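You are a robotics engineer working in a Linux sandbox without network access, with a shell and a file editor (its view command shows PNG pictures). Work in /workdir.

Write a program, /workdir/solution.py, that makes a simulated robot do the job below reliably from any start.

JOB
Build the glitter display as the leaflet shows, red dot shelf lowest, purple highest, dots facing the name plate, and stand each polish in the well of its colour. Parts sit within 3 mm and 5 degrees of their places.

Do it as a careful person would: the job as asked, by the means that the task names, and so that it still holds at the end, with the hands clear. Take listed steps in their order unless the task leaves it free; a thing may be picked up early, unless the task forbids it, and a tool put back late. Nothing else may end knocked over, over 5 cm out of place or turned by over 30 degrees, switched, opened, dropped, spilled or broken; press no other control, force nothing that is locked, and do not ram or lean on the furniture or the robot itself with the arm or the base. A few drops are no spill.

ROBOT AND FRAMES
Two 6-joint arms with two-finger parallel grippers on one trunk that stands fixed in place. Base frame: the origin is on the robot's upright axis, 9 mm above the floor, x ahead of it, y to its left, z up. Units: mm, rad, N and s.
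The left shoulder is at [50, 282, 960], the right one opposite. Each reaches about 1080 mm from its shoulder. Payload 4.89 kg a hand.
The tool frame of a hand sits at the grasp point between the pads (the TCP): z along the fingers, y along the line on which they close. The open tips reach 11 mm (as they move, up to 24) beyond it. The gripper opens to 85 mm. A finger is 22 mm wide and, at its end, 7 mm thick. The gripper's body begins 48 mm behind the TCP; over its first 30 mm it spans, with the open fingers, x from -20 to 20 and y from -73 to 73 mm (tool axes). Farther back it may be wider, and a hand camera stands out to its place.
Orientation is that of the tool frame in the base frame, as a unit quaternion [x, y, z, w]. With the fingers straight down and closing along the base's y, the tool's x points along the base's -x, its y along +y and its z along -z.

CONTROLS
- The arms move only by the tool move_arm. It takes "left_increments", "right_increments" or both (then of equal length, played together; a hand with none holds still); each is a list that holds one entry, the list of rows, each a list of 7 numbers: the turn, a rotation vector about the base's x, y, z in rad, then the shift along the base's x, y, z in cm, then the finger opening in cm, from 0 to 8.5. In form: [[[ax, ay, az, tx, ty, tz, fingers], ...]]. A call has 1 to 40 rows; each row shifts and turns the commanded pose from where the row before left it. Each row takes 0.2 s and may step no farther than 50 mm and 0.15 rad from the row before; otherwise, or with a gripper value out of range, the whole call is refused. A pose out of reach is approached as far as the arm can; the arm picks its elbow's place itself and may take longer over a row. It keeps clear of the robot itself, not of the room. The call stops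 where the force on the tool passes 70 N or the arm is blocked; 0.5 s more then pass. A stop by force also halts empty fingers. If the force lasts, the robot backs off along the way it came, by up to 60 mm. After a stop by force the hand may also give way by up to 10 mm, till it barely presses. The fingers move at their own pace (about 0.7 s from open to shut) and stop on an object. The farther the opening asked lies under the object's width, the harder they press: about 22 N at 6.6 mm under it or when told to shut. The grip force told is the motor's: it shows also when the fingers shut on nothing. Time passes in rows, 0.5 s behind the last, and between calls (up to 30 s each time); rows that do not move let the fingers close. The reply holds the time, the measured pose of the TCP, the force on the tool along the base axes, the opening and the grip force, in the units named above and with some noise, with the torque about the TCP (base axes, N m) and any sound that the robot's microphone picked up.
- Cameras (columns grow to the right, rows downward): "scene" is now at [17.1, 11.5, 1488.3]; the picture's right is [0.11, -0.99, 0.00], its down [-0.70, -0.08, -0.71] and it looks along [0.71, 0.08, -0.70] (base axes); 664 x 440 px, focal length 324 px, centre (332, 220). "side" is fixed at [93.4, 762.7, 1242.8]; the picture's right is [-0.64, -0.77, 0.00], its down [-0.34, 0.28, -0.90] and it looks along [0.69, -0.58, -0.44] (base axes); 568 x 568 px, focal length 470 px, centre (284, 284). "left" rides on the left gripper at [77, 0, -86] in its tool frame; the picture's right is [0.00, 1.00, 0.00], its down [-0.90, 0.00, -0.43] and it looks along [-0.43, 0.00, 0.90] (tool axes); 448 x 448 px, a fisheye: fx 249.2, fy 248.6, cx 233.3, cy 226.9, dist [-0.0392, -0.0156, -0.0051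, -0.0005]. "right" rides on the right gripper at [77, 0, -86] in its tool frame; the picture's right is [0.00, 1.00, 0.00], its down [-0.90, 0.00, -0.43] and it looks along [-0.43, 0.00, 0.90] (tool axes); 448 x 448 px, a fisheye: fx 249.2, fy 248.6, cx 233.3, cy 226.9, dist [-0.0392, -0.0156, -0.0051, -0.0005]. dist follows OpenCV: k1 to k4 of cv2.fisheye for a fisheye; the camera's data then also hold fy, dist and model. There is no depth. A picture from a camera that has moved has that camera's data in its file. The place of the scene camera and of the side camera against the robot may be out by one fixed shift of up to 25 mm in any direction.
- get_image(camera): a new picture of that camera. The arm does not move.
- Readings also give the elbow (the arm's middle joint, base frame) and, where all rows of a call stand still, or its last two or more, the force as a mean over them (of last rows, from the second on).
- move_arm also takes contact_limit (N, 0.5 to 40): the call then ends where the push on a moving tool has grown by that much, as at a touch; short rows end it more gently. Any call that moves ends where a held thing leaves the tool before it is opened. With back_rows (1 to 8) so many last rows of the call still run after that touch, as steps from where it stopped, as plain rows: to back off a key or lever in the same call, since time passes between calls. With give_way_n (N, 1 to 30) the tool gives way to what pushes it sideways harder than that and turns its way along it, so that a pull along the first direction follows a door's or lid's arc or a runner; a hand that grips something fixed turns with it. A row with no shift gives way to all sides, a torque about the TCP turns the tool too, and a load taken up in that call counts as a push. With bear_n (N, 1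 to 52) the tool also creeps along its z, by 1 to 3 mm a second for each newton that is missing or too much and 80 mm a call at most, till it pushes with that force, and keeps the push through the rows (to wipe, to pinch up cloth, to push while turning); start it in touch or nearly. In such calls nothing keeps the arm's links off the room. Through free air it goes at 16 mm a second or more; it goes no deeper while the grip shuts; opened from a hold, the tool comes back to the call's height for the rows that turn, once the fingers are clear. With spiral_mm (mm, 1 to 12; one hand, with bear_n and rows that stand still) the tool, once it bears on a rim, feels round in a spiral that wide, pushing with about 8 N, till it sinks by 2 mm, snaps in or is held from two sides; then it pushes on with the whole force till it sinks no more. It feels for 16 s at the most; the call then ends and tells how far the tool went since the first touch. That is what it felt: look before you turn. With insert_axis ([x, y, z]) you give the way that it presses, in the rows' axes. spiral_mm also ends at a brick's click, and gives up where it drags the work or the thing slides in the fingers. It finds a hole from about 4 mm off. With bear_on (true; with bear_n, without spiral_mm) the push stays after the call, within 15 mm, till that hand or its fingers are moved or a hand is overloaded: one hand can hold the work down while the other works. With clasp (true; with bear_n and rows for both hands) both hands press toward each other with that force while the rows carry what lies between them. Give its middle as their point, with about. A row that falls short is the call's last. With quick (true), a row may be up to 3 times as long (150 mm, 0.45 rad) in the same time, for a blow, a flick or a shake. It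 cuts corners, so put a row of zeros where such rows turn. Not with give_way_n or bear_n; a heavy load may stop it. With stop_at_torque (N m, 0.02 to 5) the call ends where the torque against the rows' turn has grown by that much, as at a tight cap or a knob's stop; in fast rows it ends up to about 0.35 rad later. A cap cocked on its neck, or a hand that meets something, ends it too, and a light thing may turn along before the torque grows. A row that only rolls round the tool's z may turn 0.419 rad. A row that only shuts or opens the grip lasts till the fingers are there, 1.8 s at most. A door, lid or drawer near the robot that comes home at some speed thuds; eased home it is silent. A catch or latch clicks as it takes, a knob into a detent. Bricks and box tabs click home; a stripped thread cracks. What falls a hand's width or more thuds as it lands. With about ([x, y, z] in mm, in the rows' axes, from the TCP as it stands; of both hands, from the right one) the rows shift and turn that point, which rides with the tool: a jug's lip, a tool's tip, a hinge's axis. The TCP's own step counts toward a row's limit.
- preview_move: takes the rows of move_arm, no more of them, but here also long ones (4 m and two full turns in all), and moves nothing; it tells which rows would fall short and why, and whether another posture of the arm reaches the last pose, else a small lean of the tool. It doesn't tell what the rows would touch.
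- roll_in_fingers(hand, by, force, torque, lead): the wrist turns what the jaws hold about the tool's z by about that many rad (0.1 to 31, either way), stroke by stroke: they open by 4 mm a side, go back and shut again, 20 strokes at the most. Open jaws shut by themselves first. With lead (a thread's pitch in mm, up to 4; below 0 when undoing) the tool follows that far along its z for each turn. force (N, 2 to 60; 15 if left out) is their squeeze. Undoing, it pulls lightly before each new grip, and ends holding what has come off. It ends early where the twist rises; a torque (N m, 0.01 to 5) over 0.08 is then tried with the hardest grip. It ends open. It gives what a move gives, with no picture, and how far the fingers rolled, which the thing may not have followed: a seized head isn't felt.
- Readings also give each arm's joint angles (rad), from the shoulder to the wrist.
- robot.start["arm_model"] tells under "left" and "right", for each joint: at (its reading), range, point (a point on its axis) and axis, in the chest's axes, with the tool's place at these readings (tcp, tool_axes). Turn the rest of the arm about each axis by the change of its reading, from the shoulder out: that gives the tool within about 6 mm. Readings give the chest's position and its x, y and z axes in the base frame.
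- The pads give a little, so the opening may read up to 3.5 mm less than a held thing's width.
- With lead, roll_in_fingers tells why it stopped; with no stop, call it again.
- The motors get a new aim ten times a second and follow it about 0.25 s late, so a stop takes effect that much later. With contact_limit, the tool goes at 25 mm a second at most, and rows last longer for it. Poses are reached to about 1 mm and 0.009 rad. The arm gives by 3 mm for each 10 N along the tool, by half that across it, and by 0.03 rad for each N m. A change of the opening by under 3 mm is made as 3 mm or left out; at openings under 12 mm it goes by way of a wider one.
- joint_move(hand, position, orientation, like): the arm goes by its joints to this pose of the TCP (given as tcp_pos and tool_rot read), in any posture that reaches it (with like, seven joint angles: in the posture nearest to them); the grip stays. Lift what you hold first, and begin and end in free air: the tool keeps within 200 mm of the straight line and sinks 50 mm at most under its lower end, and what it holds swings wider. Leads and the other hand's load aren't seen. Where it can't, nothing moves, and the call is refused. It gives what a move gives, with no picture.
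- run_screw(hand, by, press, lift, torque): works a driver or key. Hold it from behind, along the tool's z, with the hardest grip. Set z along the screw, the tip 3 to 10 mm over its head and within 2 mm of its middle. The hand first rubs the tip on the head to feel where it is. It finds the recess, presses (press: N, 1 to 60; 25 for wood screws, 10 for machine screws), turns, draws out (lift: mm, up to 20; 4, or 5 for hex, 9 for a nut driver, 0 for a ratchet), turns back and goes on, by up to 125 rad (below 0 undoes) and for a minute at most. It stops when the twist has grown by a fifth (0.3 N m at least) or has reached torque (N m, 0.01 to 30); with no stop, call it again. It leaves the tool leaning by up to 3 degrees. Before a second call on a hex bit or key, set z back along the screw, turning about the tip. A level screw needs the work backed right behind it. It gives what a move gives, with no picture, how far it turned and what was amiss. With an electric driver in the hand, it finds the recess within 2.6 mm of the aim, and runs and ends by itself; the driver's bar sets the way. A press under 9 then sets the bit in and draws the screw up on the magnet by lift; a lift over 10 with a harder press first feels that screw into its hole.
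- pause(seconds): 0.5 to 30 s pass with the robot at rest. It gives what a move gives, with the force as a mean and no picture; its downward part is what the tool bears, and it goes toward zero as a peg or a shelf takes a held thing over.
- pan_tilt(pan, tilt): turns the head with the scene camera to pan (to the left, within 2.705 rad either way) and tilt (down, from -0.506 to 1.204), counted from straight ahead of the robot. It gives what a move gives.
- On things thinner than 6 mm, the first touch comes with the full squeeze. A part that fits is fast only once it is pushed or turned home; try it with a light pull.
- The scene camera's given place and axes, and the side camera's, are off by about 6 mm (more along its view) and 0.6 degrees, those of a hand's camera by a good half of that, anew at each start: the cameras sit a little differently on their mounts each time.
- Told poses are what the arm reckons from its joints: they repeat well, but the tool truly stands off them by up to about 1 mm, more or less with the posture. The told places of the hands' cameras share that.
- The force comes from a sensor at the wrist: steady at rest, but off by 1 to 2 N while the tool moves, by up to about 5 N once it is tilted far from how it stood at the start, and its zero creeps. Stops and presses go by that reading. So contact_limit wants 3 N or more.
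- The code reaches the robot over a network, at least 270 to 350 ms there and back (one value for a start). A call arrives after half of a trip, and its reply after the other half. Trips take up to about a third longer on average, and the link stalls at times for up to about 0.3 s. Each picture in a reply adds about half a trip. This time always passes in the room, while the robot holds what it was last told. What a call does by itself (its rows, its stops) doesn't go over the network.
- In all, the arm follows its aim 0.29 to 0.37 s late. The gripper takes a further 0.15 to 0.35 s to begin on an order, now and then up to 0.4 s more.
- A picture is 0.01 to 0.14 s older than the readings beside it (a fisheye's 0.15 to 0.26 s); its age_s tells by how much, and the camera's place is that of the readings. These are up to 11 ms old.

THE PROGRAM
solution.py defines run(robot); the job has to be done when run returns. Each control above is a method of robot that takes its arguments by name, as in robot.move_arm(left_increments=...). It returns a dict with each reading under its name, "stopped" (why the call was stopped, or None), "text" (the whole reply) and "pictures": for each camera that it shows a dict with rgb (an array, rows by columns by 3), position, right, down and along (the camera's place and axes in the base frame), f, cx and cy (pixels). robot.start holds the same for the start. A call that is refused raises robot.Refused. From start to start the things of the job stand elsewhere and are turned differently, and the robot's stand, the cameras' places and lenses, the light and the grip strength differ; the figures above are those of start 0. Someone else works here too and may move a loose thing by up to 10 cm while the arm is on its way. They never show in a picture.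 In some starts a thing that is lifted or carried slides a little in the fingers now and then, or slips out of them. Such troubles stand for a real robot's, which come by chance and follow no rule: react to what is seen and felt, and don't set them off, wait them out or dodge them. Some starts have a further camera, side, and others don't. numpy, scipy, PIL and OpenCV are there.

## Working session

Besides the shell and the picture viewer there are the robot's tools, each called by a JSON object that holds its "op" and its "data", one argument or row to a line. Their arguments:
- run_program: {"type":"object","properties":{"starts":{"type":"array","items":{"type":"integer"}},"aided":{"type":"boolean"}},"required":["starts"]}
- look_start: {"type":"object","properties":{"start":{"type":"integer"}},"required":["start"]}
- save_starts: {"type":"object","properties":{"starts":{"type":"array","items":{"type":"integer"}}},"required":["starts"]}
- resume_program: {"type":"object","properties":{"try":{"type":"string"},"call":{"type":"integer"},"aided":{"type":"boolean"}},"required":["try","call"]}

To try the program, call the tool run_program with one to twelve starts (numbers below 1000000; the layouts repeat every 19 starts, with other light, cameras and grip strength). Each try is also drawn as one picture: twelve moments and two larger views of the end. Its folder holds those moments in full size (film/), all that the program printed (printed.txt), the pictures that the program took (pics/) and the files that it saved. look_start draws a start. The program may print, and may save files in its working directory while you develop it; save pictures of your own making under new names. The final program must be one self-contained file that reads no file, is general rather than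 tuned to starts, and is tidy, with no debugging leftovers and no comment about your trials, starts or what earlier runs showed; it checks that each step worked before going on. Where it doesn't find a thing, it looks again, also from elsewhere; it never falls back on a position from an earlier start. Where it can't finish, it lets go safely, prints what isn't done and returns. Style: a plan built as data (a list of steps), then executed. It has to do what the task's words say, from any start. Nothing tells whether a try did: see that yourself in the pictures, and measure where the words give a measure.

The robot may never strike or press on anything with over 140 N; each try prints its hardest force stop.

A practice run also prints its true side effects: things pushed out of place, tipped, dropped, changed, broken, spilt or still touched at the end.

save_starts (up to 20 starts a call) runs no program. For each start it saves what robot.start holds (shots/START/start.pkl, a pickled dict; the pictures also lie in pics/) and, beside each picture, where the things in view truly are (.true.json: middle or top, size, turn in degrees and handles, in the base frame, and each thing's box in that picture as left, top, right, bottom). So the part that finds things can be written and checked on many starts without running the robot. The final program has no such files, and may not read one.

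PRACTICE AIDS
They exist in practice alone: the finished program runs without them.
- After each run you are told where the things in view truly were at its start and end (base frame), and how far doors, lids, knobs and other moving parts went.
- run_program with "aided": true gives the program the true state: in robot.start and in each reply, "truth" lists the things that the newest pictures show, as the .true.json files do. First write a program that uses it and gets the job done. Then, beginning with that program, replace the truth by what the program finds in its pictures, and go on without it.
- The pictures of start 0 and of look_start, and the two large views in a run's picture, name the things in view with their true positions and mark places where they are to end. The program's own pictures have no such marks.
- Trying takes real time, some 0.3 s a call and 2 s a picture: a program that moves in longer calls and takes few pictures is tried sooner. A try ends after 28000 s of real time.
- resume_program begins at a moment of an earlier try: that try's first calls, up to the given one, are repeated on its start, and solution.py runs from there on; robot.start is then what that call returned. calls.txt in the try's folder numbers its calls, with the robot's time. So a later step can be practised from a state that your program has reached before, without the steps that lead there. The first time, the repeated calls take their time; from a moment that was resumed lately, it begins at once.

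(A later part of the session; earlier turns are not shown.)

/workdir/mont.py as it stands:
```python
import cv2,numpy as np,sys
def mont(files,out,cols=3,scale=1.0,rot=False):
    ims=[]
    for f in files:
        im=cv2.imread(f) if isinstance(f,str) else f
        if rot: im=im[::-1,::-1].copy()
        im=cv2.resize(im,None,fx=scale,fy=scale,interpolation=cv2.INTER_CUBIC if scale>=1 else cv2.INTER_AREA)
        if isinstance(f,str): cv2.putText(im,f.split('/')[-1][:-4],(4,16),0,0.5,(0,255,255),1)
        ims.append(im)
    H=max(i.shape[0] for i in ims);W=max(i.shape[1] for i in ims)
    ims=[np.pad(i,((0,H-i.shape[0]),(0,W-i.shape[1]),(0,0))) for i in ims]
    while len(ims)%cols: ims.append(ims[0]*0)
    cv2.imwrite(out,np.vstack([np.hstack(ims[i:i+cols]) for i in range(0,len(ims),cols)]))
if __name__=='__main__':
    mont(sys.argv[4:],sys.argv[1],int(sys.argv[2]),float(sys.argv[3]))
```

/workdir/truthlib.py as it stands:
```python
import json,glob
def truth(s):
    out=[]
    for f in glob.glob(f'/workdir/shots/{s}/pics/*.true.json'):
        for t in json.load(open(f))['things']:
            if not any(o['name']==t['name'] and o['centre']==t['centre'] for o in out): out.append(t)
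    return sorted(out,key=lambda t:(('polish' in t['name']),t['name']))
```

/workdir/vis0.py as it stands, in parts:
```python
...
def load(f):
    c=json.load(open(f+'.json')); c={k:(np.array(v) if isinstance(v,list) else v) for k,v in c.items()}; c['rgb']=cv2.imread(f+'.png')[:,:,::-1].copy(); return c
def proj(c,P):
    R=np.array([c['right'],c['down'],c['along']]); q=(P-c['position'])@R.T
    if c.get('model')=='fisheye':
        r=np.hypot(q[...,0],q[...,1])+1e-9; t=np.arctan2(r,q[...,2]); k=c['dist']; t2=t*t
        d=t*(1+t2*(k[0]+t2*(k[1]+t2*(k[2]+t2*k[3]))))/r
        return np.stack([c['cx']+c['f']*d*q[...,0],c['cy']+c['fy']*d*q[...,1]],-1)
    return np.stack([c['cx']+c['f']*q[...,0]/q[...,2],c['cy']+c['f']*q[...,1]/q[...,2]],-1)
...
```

{"op": "run_program", "data": {
  "starts": [1,3,4,10,13,18]
}}

```text
start 1: the program ran to its end; ended at 40 s after 30 calls; force stops 0; side effects: none; picture: runs/005_start1/film.png
truly, at the start (base frame, mm): display plinth middle [889.0, 143.0, 761.0], turned 91.0 degrees; stepped cheek middle [865.0, -30.0, 795.0], turned -86.0 degrees; stepped cheek middle [872.0, -81.0, 795.0], turned -93.0 degrees; name plate middle [658.0, 221.0, 765.0], turned -106.0 degrees; ruby red glitter nail polish middle [731.0, 34.0, 776.0], turned 32.0 degrees; frost silver glitter nail polish middle [1002.0, -132.0, 776.0], turned 27.0 degrees; deep navy glitter nail polish middle [708.0, 114.0, 776.0], turned -140.0 degrees; red dot shelf middle [733.0, 440.0, 758.0], turned 3.0 degrees; old gold glitter nail polish middle [1014.0, -213.0, 776.0], turned -88.0 degrees; fern green glitter nail polish middle [661.0, -44.0, 776.0], turned 130.0 degrees; rose pink glitter nail polish middle [746.0, -139.0,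 776.0], turned -164.0 degrees; coal black glitter nail polish middle [1004.0, -286.0, 776.0], turned 133.0 degrees; gold dot shelf middle [767.0, 332.0, 758.0], turned -4.0 degrees; grape purple glitter nail polish middle [665.0, -195.0, 776.0], turned 44.0 degrees; blaze orange glitter nail polish middle [801.0, -303.0, 776.0], turned 132.0 degrees; lagoon teal glitter nail polish middle [830.0, -182.0, 776.0], turned -19.0 degrees
truly, at the end (base frame, mm): display plinth middle [889.0, 143.0, 761.0], turned 91.0 degrees; stepped cheek middle [865.0, -30.0, 795.0], turned -86.0 degrees; stepped cheek middle [872.0, -81.0, 795.0], turned -93.0 degrees; name plate middle [658.0, 221.0, 765.0], turned -106.0 degrees; ruby red glitter nail polish middle [731.0, 34.0, 776.0], turned 32.0 degrees; frost silver glitter nail polish middle [1002.0, -132.0, 776.0], turned 27.0 degrees; deep navy glitter nail polish middle [708.0, 114.0, 776.0], turned -140.0 degrees; red dot shelf middle [733.0, 440.0, 758.0], turned 3.0 degrees; old gold glitter nail polish middle [1014.0, -213.0, 776.0], turned -88.0 degrees; fern green glitter nail polish middle [661.0, -44.0, 776.0], turned 130.0 degrees; rose pink glitter nail polish middle [746.0, -139.0, 776.0], turned -164.0 degrees; coal black glitter nail polish middle [1004.0, -286.0, 776.0], turned 133.0 degrees; gold dot shelf middle [767.0, 332.0, 758.0], turned -4.0 degrees; grape purple glitter nail polish middle [665.0, -195.0, 776.0], turned 44.0 degrees; blaze orange glitter nail polish middle [801.0, -303.0, 776.0], turned 132.0 degrees; lagoon teal glitter nail polish middle [830.0, -182.0, 776.0], turned -19.0 degrees

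start 3: the program ran to its end; ended at 40 s after 30 calls; force stops 0; side effects: none; picture: runs/005_start3/film.png
truly, at the start (base frame, mm): display plinth middle [900.0, 114.0, 754.0], turned -95.0 degrees; stepped cheek middle [885.0, -74.0, 788.0], turned -96.0 degrees; stepped cheek middle [887.0, -111.0, 788.0], turned -94.0 degrees; name plate middle [1031.0, -42.0, 758.0], turned 90.0 degrees; ruby red glitter nail polish middle [694.0, -350.0, 770.0], turned -51.0 degrees; frost silver glitter nail polish middle [750.0, -255.0, 770.0], turned 105.0 degrees; deep navy glitter nail polish middle [861.0, -343.0, 770.0], turned -29.0 degrees; red dot shelf middle [928.0, 407.0, 751.0], turned 1.0 degrees; old gold glitter nail polish middle [815.0, -200.0, 770.0], turned -60.0 degrees; fern green glitter nail polish middle [752.0, -120.0, 770.0], turned 75.0 degrees; rose pink glitter nail polish middle [898.0, -164.0, 770.0], turned -174.0 degrees; coal black glitter nail polish middle [686.0, -287.0, 770.0], turned 88.0 degrees; gold dot shelf middle [924.0, 323.0, 751.0], turned -2.0 degrees; grape purple glitter nail polish middle [674.0, -55.0, 770.0], turned 73.0 degrees; blaze orange glitter nail polish middle [916.0, -235.0, 770.0], turned -178.0 degrees; lagoon teal glitter nail polish middle [1017.0, -168.0, 770.0], turned 113.0 degrees
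truly, at the end (base frame, mm): display plinth middle [900.0, 114.0, 754.0], turned -95.0 degrees; stepped cheek middle [885.0, -74.0, 788.0], turned -96.0 degrees; stepped cheek middle [887.0, -111.0, 788.0], turned -94.0 degrees; name plate middle [1031.0, -42.0, 758.0], turned 90.0 degrees; ruby red glitter nail polish middle [694.0, -350.0, 770.0], turned -51.0 degrees; frost silver glitter nail polish middle [750.0, -255.0, 770.0], turned 105.0 degrees; deep navy glitter nail polish middle [861.0, -343.0, 770.0], turned -29.0 degrees; red dot shelf middle [928.0, 407.0, 751.0], turned 1.0 degrees; old gold glitter nail polish middle [815.0, -200.0, 770.0], turned -60.0 degrees; fern green glitter nail polish middle [752.0, -120.0, 770.0], turned 75.0 degrees; rose pink glitter nail polish middle [898.0, -164.0, 770.0], turned -174.0 degrees; coal black glitter nail polish middle [686.0, -287.0, 770.0], turned 88.0 degrees; gold dot shelf middle [924.0, 323.0, 751.0], turned -2.0 degrees; grape purple glitter nail polish middle [674.0, -55.0, 770.0], turned 73.0 degrees; blaze orange glitter nail polish middle [916.0, -235.0, 770.0], turned -178.0 degrees; lagoon teal glitter nail polish middle [1017.0, -168.0, 770.0], turned 113.0 degrees

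start 4: the program ran to its end; ended at 43 s after 30 calls; force stops 0; side effects: none; picture: runs/005_start4/film.png
truly, at the start (base frame, mm): display plinth middle [881.0, 50.0, 744.0], turned 171.0 degrees; stepped cheek middle [900.0, -123.0, 779.0], turned -117.0 degrees; stepped cheek middle [913.0, -194.0, 779.0], turned -100.0 degrees; name plate middle [701.0, 75.0, 748.0], turned -95.0 degrees; ruby red glitter nail polish middle [676.0, -110.0, 760.0], turned -27.0 degrees; frost silver glitter nail polish middle [788.0, -257.0, 760.0], turned -60.0 degrees; deep navy glitter nail polish middle [679.0, -356.0, 760.0], turned -61.0 degrees; red dot shelf middle [874.0, 322.0, 741.0], turned -6.0 degrees; old gold glitter nail polish middle [922.0, -453.0, 760.0], turned 34.0 degrees; fern green glitter nail polish middle [733.0, -122.0, 760.0], turned 174.0 degrees; rose pink glitter nail polish middle [646.0, -235.0, 760.0], turned -160.0 degrees; coal black glitter nail polish middle [725.0, -201.0, 760.0], turned 2.0 degrees; gold dot shelf middle [941.0, 221.0, 741.0], turned 4.0 degrees; grape purple glitter nail polish middle [854.0, -305.0, 760.0], turned -47.0 degrees; blaze orange glitter nail polish middle [917.0, -326.0, 760.0], turned -47.0 degrees; lagoon teal glitter nail polish middle [1036.0, -400.0, 760.0], turned -104.0 degrees
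truly, at the end (base frame, mm): display plinth middle [881.0, 50.0, 744.0], turned 171.0 degrees; stepped cheek middle [900.0, -123.0, 779.0], turned -117.0 degrees; stepped cheek middle [913.0, -194.0, 779.0], turned -100.0 degrees; name plate middle [701.0, 75.0, 748.0], turned -95.0 degrees; ruby red glitter nail polish middle [676.0, -110.0, 760.0], turned -27.0 degrees; frost silver glitter nail polish middle [788.0, -257.0, 760.0], turned -60.0 degrees; deep navy glitter nail polish middle [679.0, -356.0, 760.0], turned -61.0 degrees; red dot shelf middle [874.0, 322.0, 741.0], turned -6.0 degrees; old gold glitter nail polish middle [922.0, -453.0, 760.0], turned 34.0 degrees; fern green glitter nail polish middle [733.0, -122.0, 760.0], turned 174.0 degrees; rose pink glitter nail polish middle [646.0, -235.0, 760.0], turned -160.0 degrees; coal black glitter nail polish middle [725.0, -201.0, 760.0], turned 2.0 degrees; gold dot shelf middle [941.0, 221.0, 741.0], turned 4.0 degrees; grape purple glitter nail polish middle [854.0, -305.0, 760.0], turned -47.0 degrees; blaze orange glitter nail polish middle [917.0, -326.0, 760.0], turned -47.0 degrees; lagoon teal glitter nail polish middle [1036.0, -400.0, 760.0], turned -104.0 degrees

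start 10: the program ran to its end; ended at 40 s after 30 calls; force stops 0; side effects: none; picture: runs/005_start10/film.png
truly, at the start (base frame, mm): display plinth middle [888.0, 4.0, 748.0], turned 178.0 degrees; stepped cheek middle [895.0, -133.0, 783.0], turned -91.0 degrees; stepped cheek middle [887.0, -174.0, 783.0], turned -92.0 degrees; name plate middle [693.0, 239.0, 752.0], turned -59.0 degrees; ruby red glitter nail polish middle [1070.0, -249.0, 764.0], turned 38.0 degrees; frost silver glitter nail polish middle [860.0, -242.0, 764.0], turned -110.0 degrees; deep navy glitter nail polish middle [757.0, -150.0, 764.0], turned 123.0 degrees; red dot shelf middle [885.0, 319.0, 745.0], turned 2.0 degrees; old gold glitter nail polish middle [945.0, -250.0, 764.0], turned -29.0 degrees; fern green glitter nail polish middle [838.0, -313.0, 764.0], turned 159.0 degrees; rose pink glitter nail polish middle [656.0, -57.0, 764.0], turned 85.0 degrees; coal black glitter nail polish middle [1026.0, -146.0, 764.0], turned 179.0 degrees; gold dot shelf middle [881.0, 231.0, 745.0], turned -7.0 degrees; grape purple glitter nail polish middle [668.0, -121.0, 764.0], turned -106.0 degrees; blaze orange glitter nail polish middle [692.0, -311.0, 764.0], turned 49.0 degrees; lagoon teal glitter nail polish middle [674.0, -217.0, 764.0], turned 146.0 degrees
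truly, at the end (base frame, mm): display plinth middle [888.0, 4.0, 748.0], turned 178.0 degrees; stepped cheek middle [895.0, -133.0, 783.0], turned -91.0 degrees; stepped cheek middle [887.0, -174.0, 783.0], turned -92.0 degrees; name plate middle [693.0, 239.0, 752.0], turned -59.0 degrees; ruby red glitter nail polish middle [1070.0, -249.0, 764.0], turned 38.0 degrees; frost silver glitter nail polish middle [860.0, -242.0, 764.0], turned -110.0 degrees; deep navy glitter nail polish middle [757.0, -150.0, 764.0], turned 123.0 degrees; red dot shelf middle [885.0, 319.0, 745.0], turned 2.0 degrees; old gold glitter nail polish middle [945.0, -250.0, 764.0], turned -29.0 degrees; fern green glitter nail polish middle [838.0, -313.0, 764.0], turned 159.0 degrees; rose pink glitter nail polish middle [656.0, -57.0, 764.0], turned 85.0 degrees; coal black glitter nail polish middle [1026.0, -146.0, 764.0], turned 179.0 degrees; gold dot shelf middle [881.0, 231.0, 745.0], turned -7.0 degrees; grape purple glitter nail polish middle [668.0, -121.0, 764.0], turned -106.0 degrees; blaze orange glitter nail polish middle [692.0, -311.0, 764.0], turned 49.0 degrees; lagoon teal glitter nail polish middle [674.0, -217.0, 764.0], turned 146.0 degrees

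start 13: the program ran to its end; ended at 39 s after 30 calls; force stops 0; side effects: none; picture: runs/005_start13/film.png
truly, at the start (base frame, mm): display plinth middle [868.0, -105.0, 744.0], turned -87.0 degrees; stepped cheek middle [923.0, -293.0, 779.0], turned -93.0 degrees; stepped cheek middle [886.0, -330.0, 779.0], turned -89.0 degrees; name plate middle [692.0, -444.0, 748.0], turned -91.0 degrees; ruby red glitter nail polish middle [706.0, -160.0, 760.0], turned 16.0 degrees; frost silver glitter nail polish middle [728.0, -296.0, 760.0], turned -85.0 degrees; deep navy glitter nail polish middle [849.0, -423.0, 760.0], turned -14.0 degrees; red dot shelf middle [836.0, 188.0, 741.0], turned 1.0 degrees; old gold glitter nail polish middle [737.0, -564.0, 760.0], turned 130.0 degrees; fern green glitter nail polish middle [685.0, -237.0, 760.0], turned 64.0 degrees; rose pink glitter nail polish middle [948.0, -534.0, 760.0], turned -108.0 degrees; coal black glitter nail polish middle [1030.0, -541.0, 760.0], turned 152.0 degrees; gold dot shelf middle [796.0, 113.0, 741.0], turned 175.0 degrees; grape purple glitter nail polish middle [839.0, -574.0, 760.0], turned 29.0 degrees; blaze orange glitter nail polish middle [1048.0, -351.0, 760.0], turned 73.0 degrees; lagoon teal glitter nail polish middle [1116.0, -381.0, 760.0], turned 13.0 degrees
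truly, at the end (base frame, mm): display plinth middle [868.0, -105.0, 744.0], turned -87.0 degrees; stepped cheek middle [923.0, -293.0, 779.0], turned -93.0 degrees; stepped cheek middle [886.0, -330.0, 779.0], turned -89.0 degrees; name plate middle [692.0, -444.0, 748.0], turned -91.0 degrees; ruby red glitter nail polish middle [706.0, -160.0, 760.0], turned 16.0 degrees; frost silver glitter nail polish middle [728.0, -296.0, 760.0], turned -85.0 degrees; deep navy glitter nail polish middle [849.0, -423.0, 760.0], turned -14.0 degrees; red dot shelf middle [836.0, 188.0, 741.0], turned 1.0 degrees; old gold glitter nail polish middle [737.0, -564.0, 760.0], turned 130.0 degrees; fern green glitter nail polish middle [685.0, -237.0, 760.0], turned 64.0 degrees; rose pink glitter nail polish middle [948.0, -534.0, 760.0], turned -108.0 degrees; coal black glitter nail polish middle [1030.0, -541.0, 760.0], turned 152.0 degrees; gold dot shelf middle [796.0, 113.0, 741.0], turned 175.0 degrees; grape purple glitter nail polish middle [839.0, -574.0, 760.0], turned 29.0 degrees; blaze orange glitter nail polish middle [1048.0, -351.0, 760.0], turned 73.0 degrees; lagoon teal glitter nail polish middle [1116.0, -381.0, 760.0], turned 13.0 degrees

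start 18: the program ran to its end; ended at 40 s after 30 calls; force stops 0; side effects: none; picture: runs/005_start18/film.png
truly, at the start (base frame, mm): display plinth middle [878.0, 184.0, 761.0], turned 171.0 degrees; stepped cheek middle [891.0, -86.0, 795.0], turned -119.0 degrees; stepped cheek middle [862.0, -165.0, 795.0], turned -89.0 degrees; name plate middle [687.0, 187.0, 765.0], turned 110.0 degrees; ruby red glitter nail polish middle [870.0, -354.0, 776.0], turned -102.0 degrees; frost silver glitter nail polish middle [581.0, -233.0, 776.0], turned 39.0 degrees; deep navy glitter nail polish middle [696.0, -68.0, 776.0], turned 108.0 degrees; red dot shelf middle [918.0, 372.0, 758.0], turned 5.0 degrees; old gold glitter nail polish middle [931.0, -227.0, 776.0], turned -174.0 degrees; fern green glitter nail polish middle [728.0, -145.0, 776.0], turned 99.0 degrees; rose pink glitter nail polish middle [659.0, -330.0, 776.0], turned 83.0 degrees; coal black glitter nail polish middle [641.0, -226.0, 776.0], turned -7.0 degrees; gold dot shelf middle [617.0, 124.0, 758.0], turned 88.0 degrees; grape purple glitter nail polish middle [627.0, -133.0, 776.0], turned -11.0 degrees; blaze orange glitter nail polish middle [855.0, -264.0, 776.0], turned -23.0 degrees; lagoon teal glitter nail polish middle [705.0, -244.0, 776.0], turned 180.0 degrees
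truly, at the end (base frame, mm): display plinth middle [878.0, 184.0, 761.0], turned 171.0 degrees; stepped cheek middle [891.0, -86.0, 795.0], turned -119.0 degrees; stepped cheek middle [862.0, -165.0, 795.0], turned -89.0 degrees; name plate middle [687.0, 187.0, 765.0], turned 110.0 degrees; ruby red glitter nail polish middle [870.0, -354.0, 776.0], turned -102.0 degrees; frost silver glitter nail polish middle [581.0, -233.0, 776.0], turned 39.0 degrees; deep navy glitter nail polish middle [696.0, -68.0, 776.0], turned 108.0 degrees; red dot shelf middle [918.0, 372.0, 758.0], turned 5.0 degrees; old gold glitter nail polish middle [931.0, -227.0, 776.0], turned -174.0 degrees; fern green glitter nail polish middle [728.0, -145.0, 776.0], turned 99.0 degrees; rose pink glitter nail polish middle [659.0, -330.0, 776.0], turned 83.0 degrees; coal black glitter nail polish middle [641.0, -226.0, 776.0], turned -7.0 degrees; gold dot shelf middle [617.0, 124.0, 758.0], turned 88.0 degrees; grape purple glitter nail polish middle [627.0, -133.0, 776.0], turned -11.0 degrees; blaze orange glitter nail polish middle [855.0, -264.0, 776.0], turned -23.0 degrees; lagoon teal glitter nail polish middle [705.0, -244.0, 776.0], turned 180.0 degrees
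```

```bash
ls /workdir/runs
```

```text
002_start0
003_start0
005_start1
005_start10
005_start13
005_start18
005_start3
005_start4
```

```bash
cd /workdir; python3 -c "
import pickle
from mont import mont
o=[]
for s,i in[(1,2),(3,8),(4,2),(10,4),(13,10),(18,1)]:
    o.append(pickle.load(open(f'runs/005_start{s}/survey.pkl','rb'))[i][1]['rgb'][:,:,::-1])
mont(o,'pics/a.png',3,1.1)
"
```

```text
(no output)
```

View /workdir/pics/a.png

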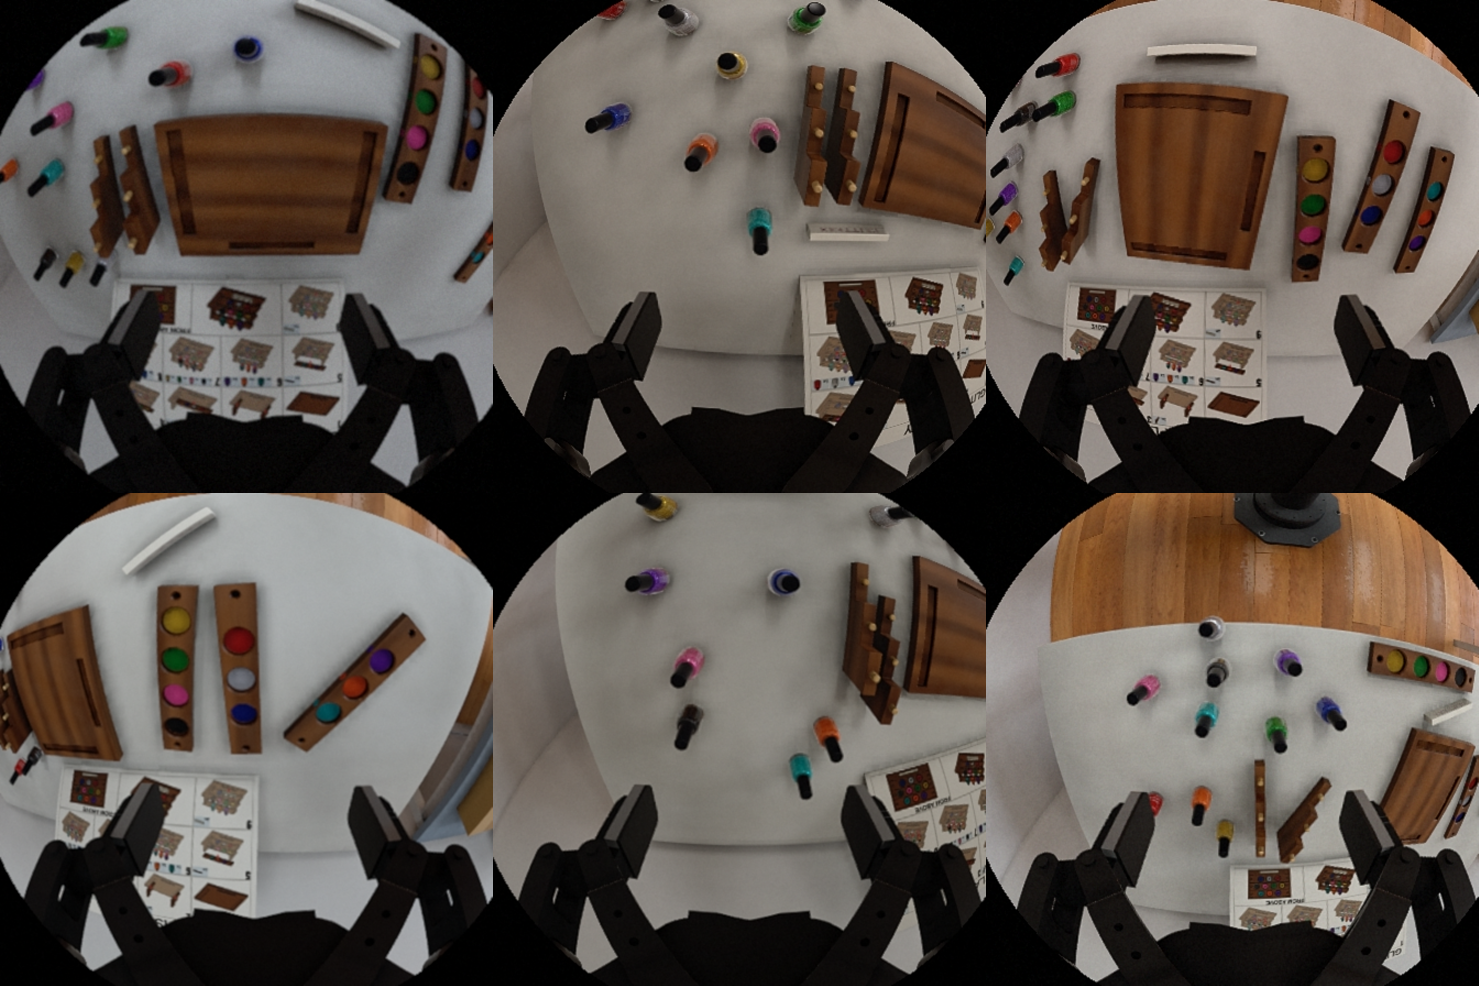

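```bash
mkdir -p /workdir/src && cd /workdir && cat > src/1_geometry.py <<'E'
"""Builds the glitter display: cheeks, shelves, polishes and name plate, in the leaflet's order.

The parts are found in the pictures of the hand cameras by their colours and outlines. For each
step a grasp is chosen that suits both where the part stands and where it belongs; where there
is none, the part is first put down on a free spot and taken again. Units: mm, rad, N.
"""
from dataclasses import dataclass, field

import cv2
import numpy as np
from scipy.spatial.transform import Rotation

# ---------------------------------------------------------------------------------------------
# Poses (4 x 4 matrices)
# ---------------------------------------------------------------------------------------------

X, Y, Z = np.eye(3)


def frame(position=(0, 0, 0), turn=(0, 0, 0)):
    pose = np.eye(4)
    pose[:3, :3] = Rotation.from_rotvec(turn).as_matrix()
    pose[:3, 3] = position
    return pose


def turn_of(pose):
    return Rotation.from_matrix(pose[:3, :3]).as_rotvec()


def lean_of(pose):
    return np.arccos(np.clip(pose[2, 2], -1, 1))


def shifted(poses, shift):
    poses = poses.copy()
    poses[..., :3, 3] += shift
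    return poses


def apply(poses, points):
    """Points (n, 3) carried by one pose, or by each of several."""
    return points @ np.swapaxes(poses[..., :3, :3], -1, -2) + poses[..., None, :3, 3]


def local(pose, points):
    return (points - pose[:3, 3]) @ pose[:3, :3]


def norm(vectors):
    return np.sqrt(np.einsum("...i,...i", vectors, vectors))


def unit(vectors):
    return vectors / (norm(vectors)[..., None] + 1e-9)


def ramp(values, zero, one):
    return np.clip((values - zero) / (one - zero), 0, 1)


def grid(xs, ys, zs):
    return np.stack(np.meshgrid(xs, ys, zs, indexing="ij"), -1).reshape(-1, 3).astype(float)


def circle(count):
    angles = np.arange(count) * 2 * np.pi / count
    return np.stack([np.cos(angles), np.sin(angles), 0 * angles], 1)


inverse = np.linalg.inv
DOWN = frame(turn=np.pi * Y)


E
cat > colstat.py <<'E'
import pickle,numpy as np,cv2,collections
from vis0 import proj
from truthlib import truth
from scipy.spatial.transform import Rotation as Rot
np.set_printoptions(suppress=True,precision=2,linewidth=200)
D=collections.defaultdict(list)
sets=[(s,pickle.load(open(f'runs/005_start{s}/survey.pkl','rb'))) for s in(1,3,4,10,13,18)]
for s in range(39):
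    d=pickle.load(open(f'shots/{s}/start.pkl','rb')); sets.append((s,[(h,d['pictures'][h]) for h in('left','right')]))
W=[]
for s,pics in sets:
  for h,c in pics:
    im=cv2.GaussianBlur(c['rgb'].astype(np.float32),(0,0),1.0); m=im.min(2); w=np.median(im[m>np.percentile(m,85)],0); W.append(w); n=im/w
    for t in truth(s):
        R=Rot.from_euler('z',t['yaw'],degrees=True).as_matrix(); o=np.r_[t['centre'][:2],t['foot_top_z'][0]]; nm=t['name']; pts=[]
        if 'polish' in nm:
            pts=[('cap',(0,0,66))]
            if np.hypot(*(c['position']-o)[:2])>150: pts+=[(nm.split()[1],(0,0,20))]
        elif 'plinth' in nm: pts=[('plinth',(x,y,22)) for x in(-80,0,80) for y in(-50,0,25,50,75)]
        elif 'cheek' in nm: pts=[('cheek',(0,y,z)) for y,z in[(-35,15),(0,25),(50,40),(35,70)]]+[('peg',(0,y,z)) for y,z in[(-50,31),(0,59),(50,87)]]
        elif 'red' in nm: pts=[('w '+k,(x,0,12)) for k,x in[('red',-53),('silver',0),('navy',53)]]
        elif 'gold' in nm: pts=[('w '+k,(x,0,12)) for k,x in[('gold',-80),('green',-27),('pink',27),('black',80)]]
        else: pts=[('plate',(x,0,30)) for x in(-40,0,40)]+[('by plate',(x,y,0)) for x in(-40,0,40) for y in(-40,40)]
        for k,p in pts:
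            u,v=proj(c,R@p+o)
            if np.hypot(u-233,v-227)<215 and (v<255 or(v<370 and abs(u-233)<70)):
                q=n[int(round(v)),int(round(u))]
                if k in('peg','plate'): q=n[int(round(v))-2:int(round(v))+3,int(round(u))-2:int(round(u))+3].reshape(-1,3); q=q[q[:,0].argmax()]
                D[k].append([np.log((q[0]+.05)/(q[1]+.05)),np.log((q[2]+.05)/(q[1]+.05)),q.max()])
for k in sorted(D): print(f'{k:10s}',len(D[k]),*np.percentile(D[k],[3,50,97],axis=0).T)
W=np.array(W);print(W.min(0),W.max(0),np.percentile(W[:,0]/W[:,2],[0,50,100]))
E
python3 colstat.py
```

```text
Traceback (most recent call last):
  File "/workdir/colstat.py", line 27, in <module>
    q=n[int(round(v)),int(round(u))]
      ~^^^^^^^^^^^^^^^^^^^^^^^^^^^^^
IndexError: index 448 is out of bounds for axis 1 with size 448
```

```bash
cd /workdir && sed -i 's/<215 and/<210 and/' colstat.py && python3 colstat.py; python3 -c "
import pickle,numpy as np
P=[p['rgb'] for s in (1,3,4,10,13,18) for h,p in pickle.load(open(f'runs/005_start{s}/survey.pkl','rb'))]
m=np.percentile([p.min(2)/np.percentile(p.min(2),92) for p in P],75,axis=0)
v,u=np.mgrid[:448,:448]; r=np.hypot(u-233.3,v-226.9)
print([(k,round(float(np.median(m[(abs(r-k)<1)&(v<250)])),2)) for k in (20,60,100,140,180,210,225,230,235,238,240,242,244,246)])"
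```

```text
black      60 [0.01 0.07 0.3 ] [-0.08 -0.    0.08] [0.1  0.18 0.32]
by plate   508 [-0.02  0.    0.42] [-0.41 -0.    0.01] [0.47 0.95 1.21]
cap        537 [-0.05  0.03  0.12] [-0.02  0.08  0.18] [0.05 0.08 0.26]
cheek      462 [0.24 0.51 0.7 ] [-0.66 -0.45 -0.15] [0.15 0.39 0.62]
gold       61 [0.17 0.2  0.3 ] [-1.28 -0.91 -0.72] [0.4  0.72 0.84]
green      58 [-1.24 -1.01 -0.11] [-1.1  -0.83 -0.07] [0.13 0.54 0.68]
navy       57 [-0.34 -0.19  0.05] [0.36 0.91 1.28] [0.11 0.55 0.67]
orange     65 [0.61 0.77 0.9 ] [-1.   -0.72 -0.47] [0.32 0.86 1.07]
peg        305 [0.01 0.18 0.26] [-0.42 -0.28 -0.01] [0.59 0.83 1.04]
pink       50 [0.53 0.73 0.84] [0.22 0.39 0.45] [0.2  0.83 1.08]
plate      247 [-0.01  0.01  0.02] [-0.03 -0.02 -0.01] [0.97 1.15 1.34]
plinth     892 [0.4  0.46 0.54] [-0.63 -0.51 -0.39] [0.42 0.53 0.66]
purple     47 [0.4  0.69 0.9 ] [0.68 1.07 1.31] [0.28 0.66 0.83]
red        55 [0.58 1.36 1.84] [-0.14 -0.05  0.09] [0.13 0.7  0.88]
silver     63 [-0.01  0.    0.08] [-0.01  0.05  0.08] [0.21 0.69 0.89]
teal       58 [-1.71 -1.3  -0.75] [-0.01  0.03  0.07] [0.22 0.61 0.75]
w black    73 [-0.02  0.05  0.39] [-0.27  0.02  0.09] [0.04 0.06 0.21]
w gold     73 [0.21 0.26 0.29] [-1.41 -1.28 -0.98] [0.47 0.64 0.79]
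w green    76 [-1.94 -1.55 -0.09] [-1.13 -1.04 -0.69] [0.2  0.35 0.46]
w navy     64 [-0.26 -0.15  0.3 ] [0.92 1.26 1.4 ] [0.21 0.34 0.45]
w pink     76 [0.87 1.12 1.28] [0.16 0.69 0.79] [0.44 0.78 0.98]
w red      55 [1.3  1.62 1.82] [-0.11  0.01  0.07] [0.43 0.55 0.68]
w silver   58 [-0.02  0.    0.07] [0.04 0.06 0.1 ] [0.4  0.59 0.74]
[112.33 114.76 112.46] [249.07 253.48 253.74] [0.88 1.02 1.29]
[(20, 0.94), (60, 0.94), (100, 0.94), (140, 0.93), (180, 0.94), (210, 0.95), (225, 0.98), (230, 0.97), (235, 0.98), (238, 0.97), (240, 0.97), (242, 0.96), (244, 0.95), (246, 0.95)]
```

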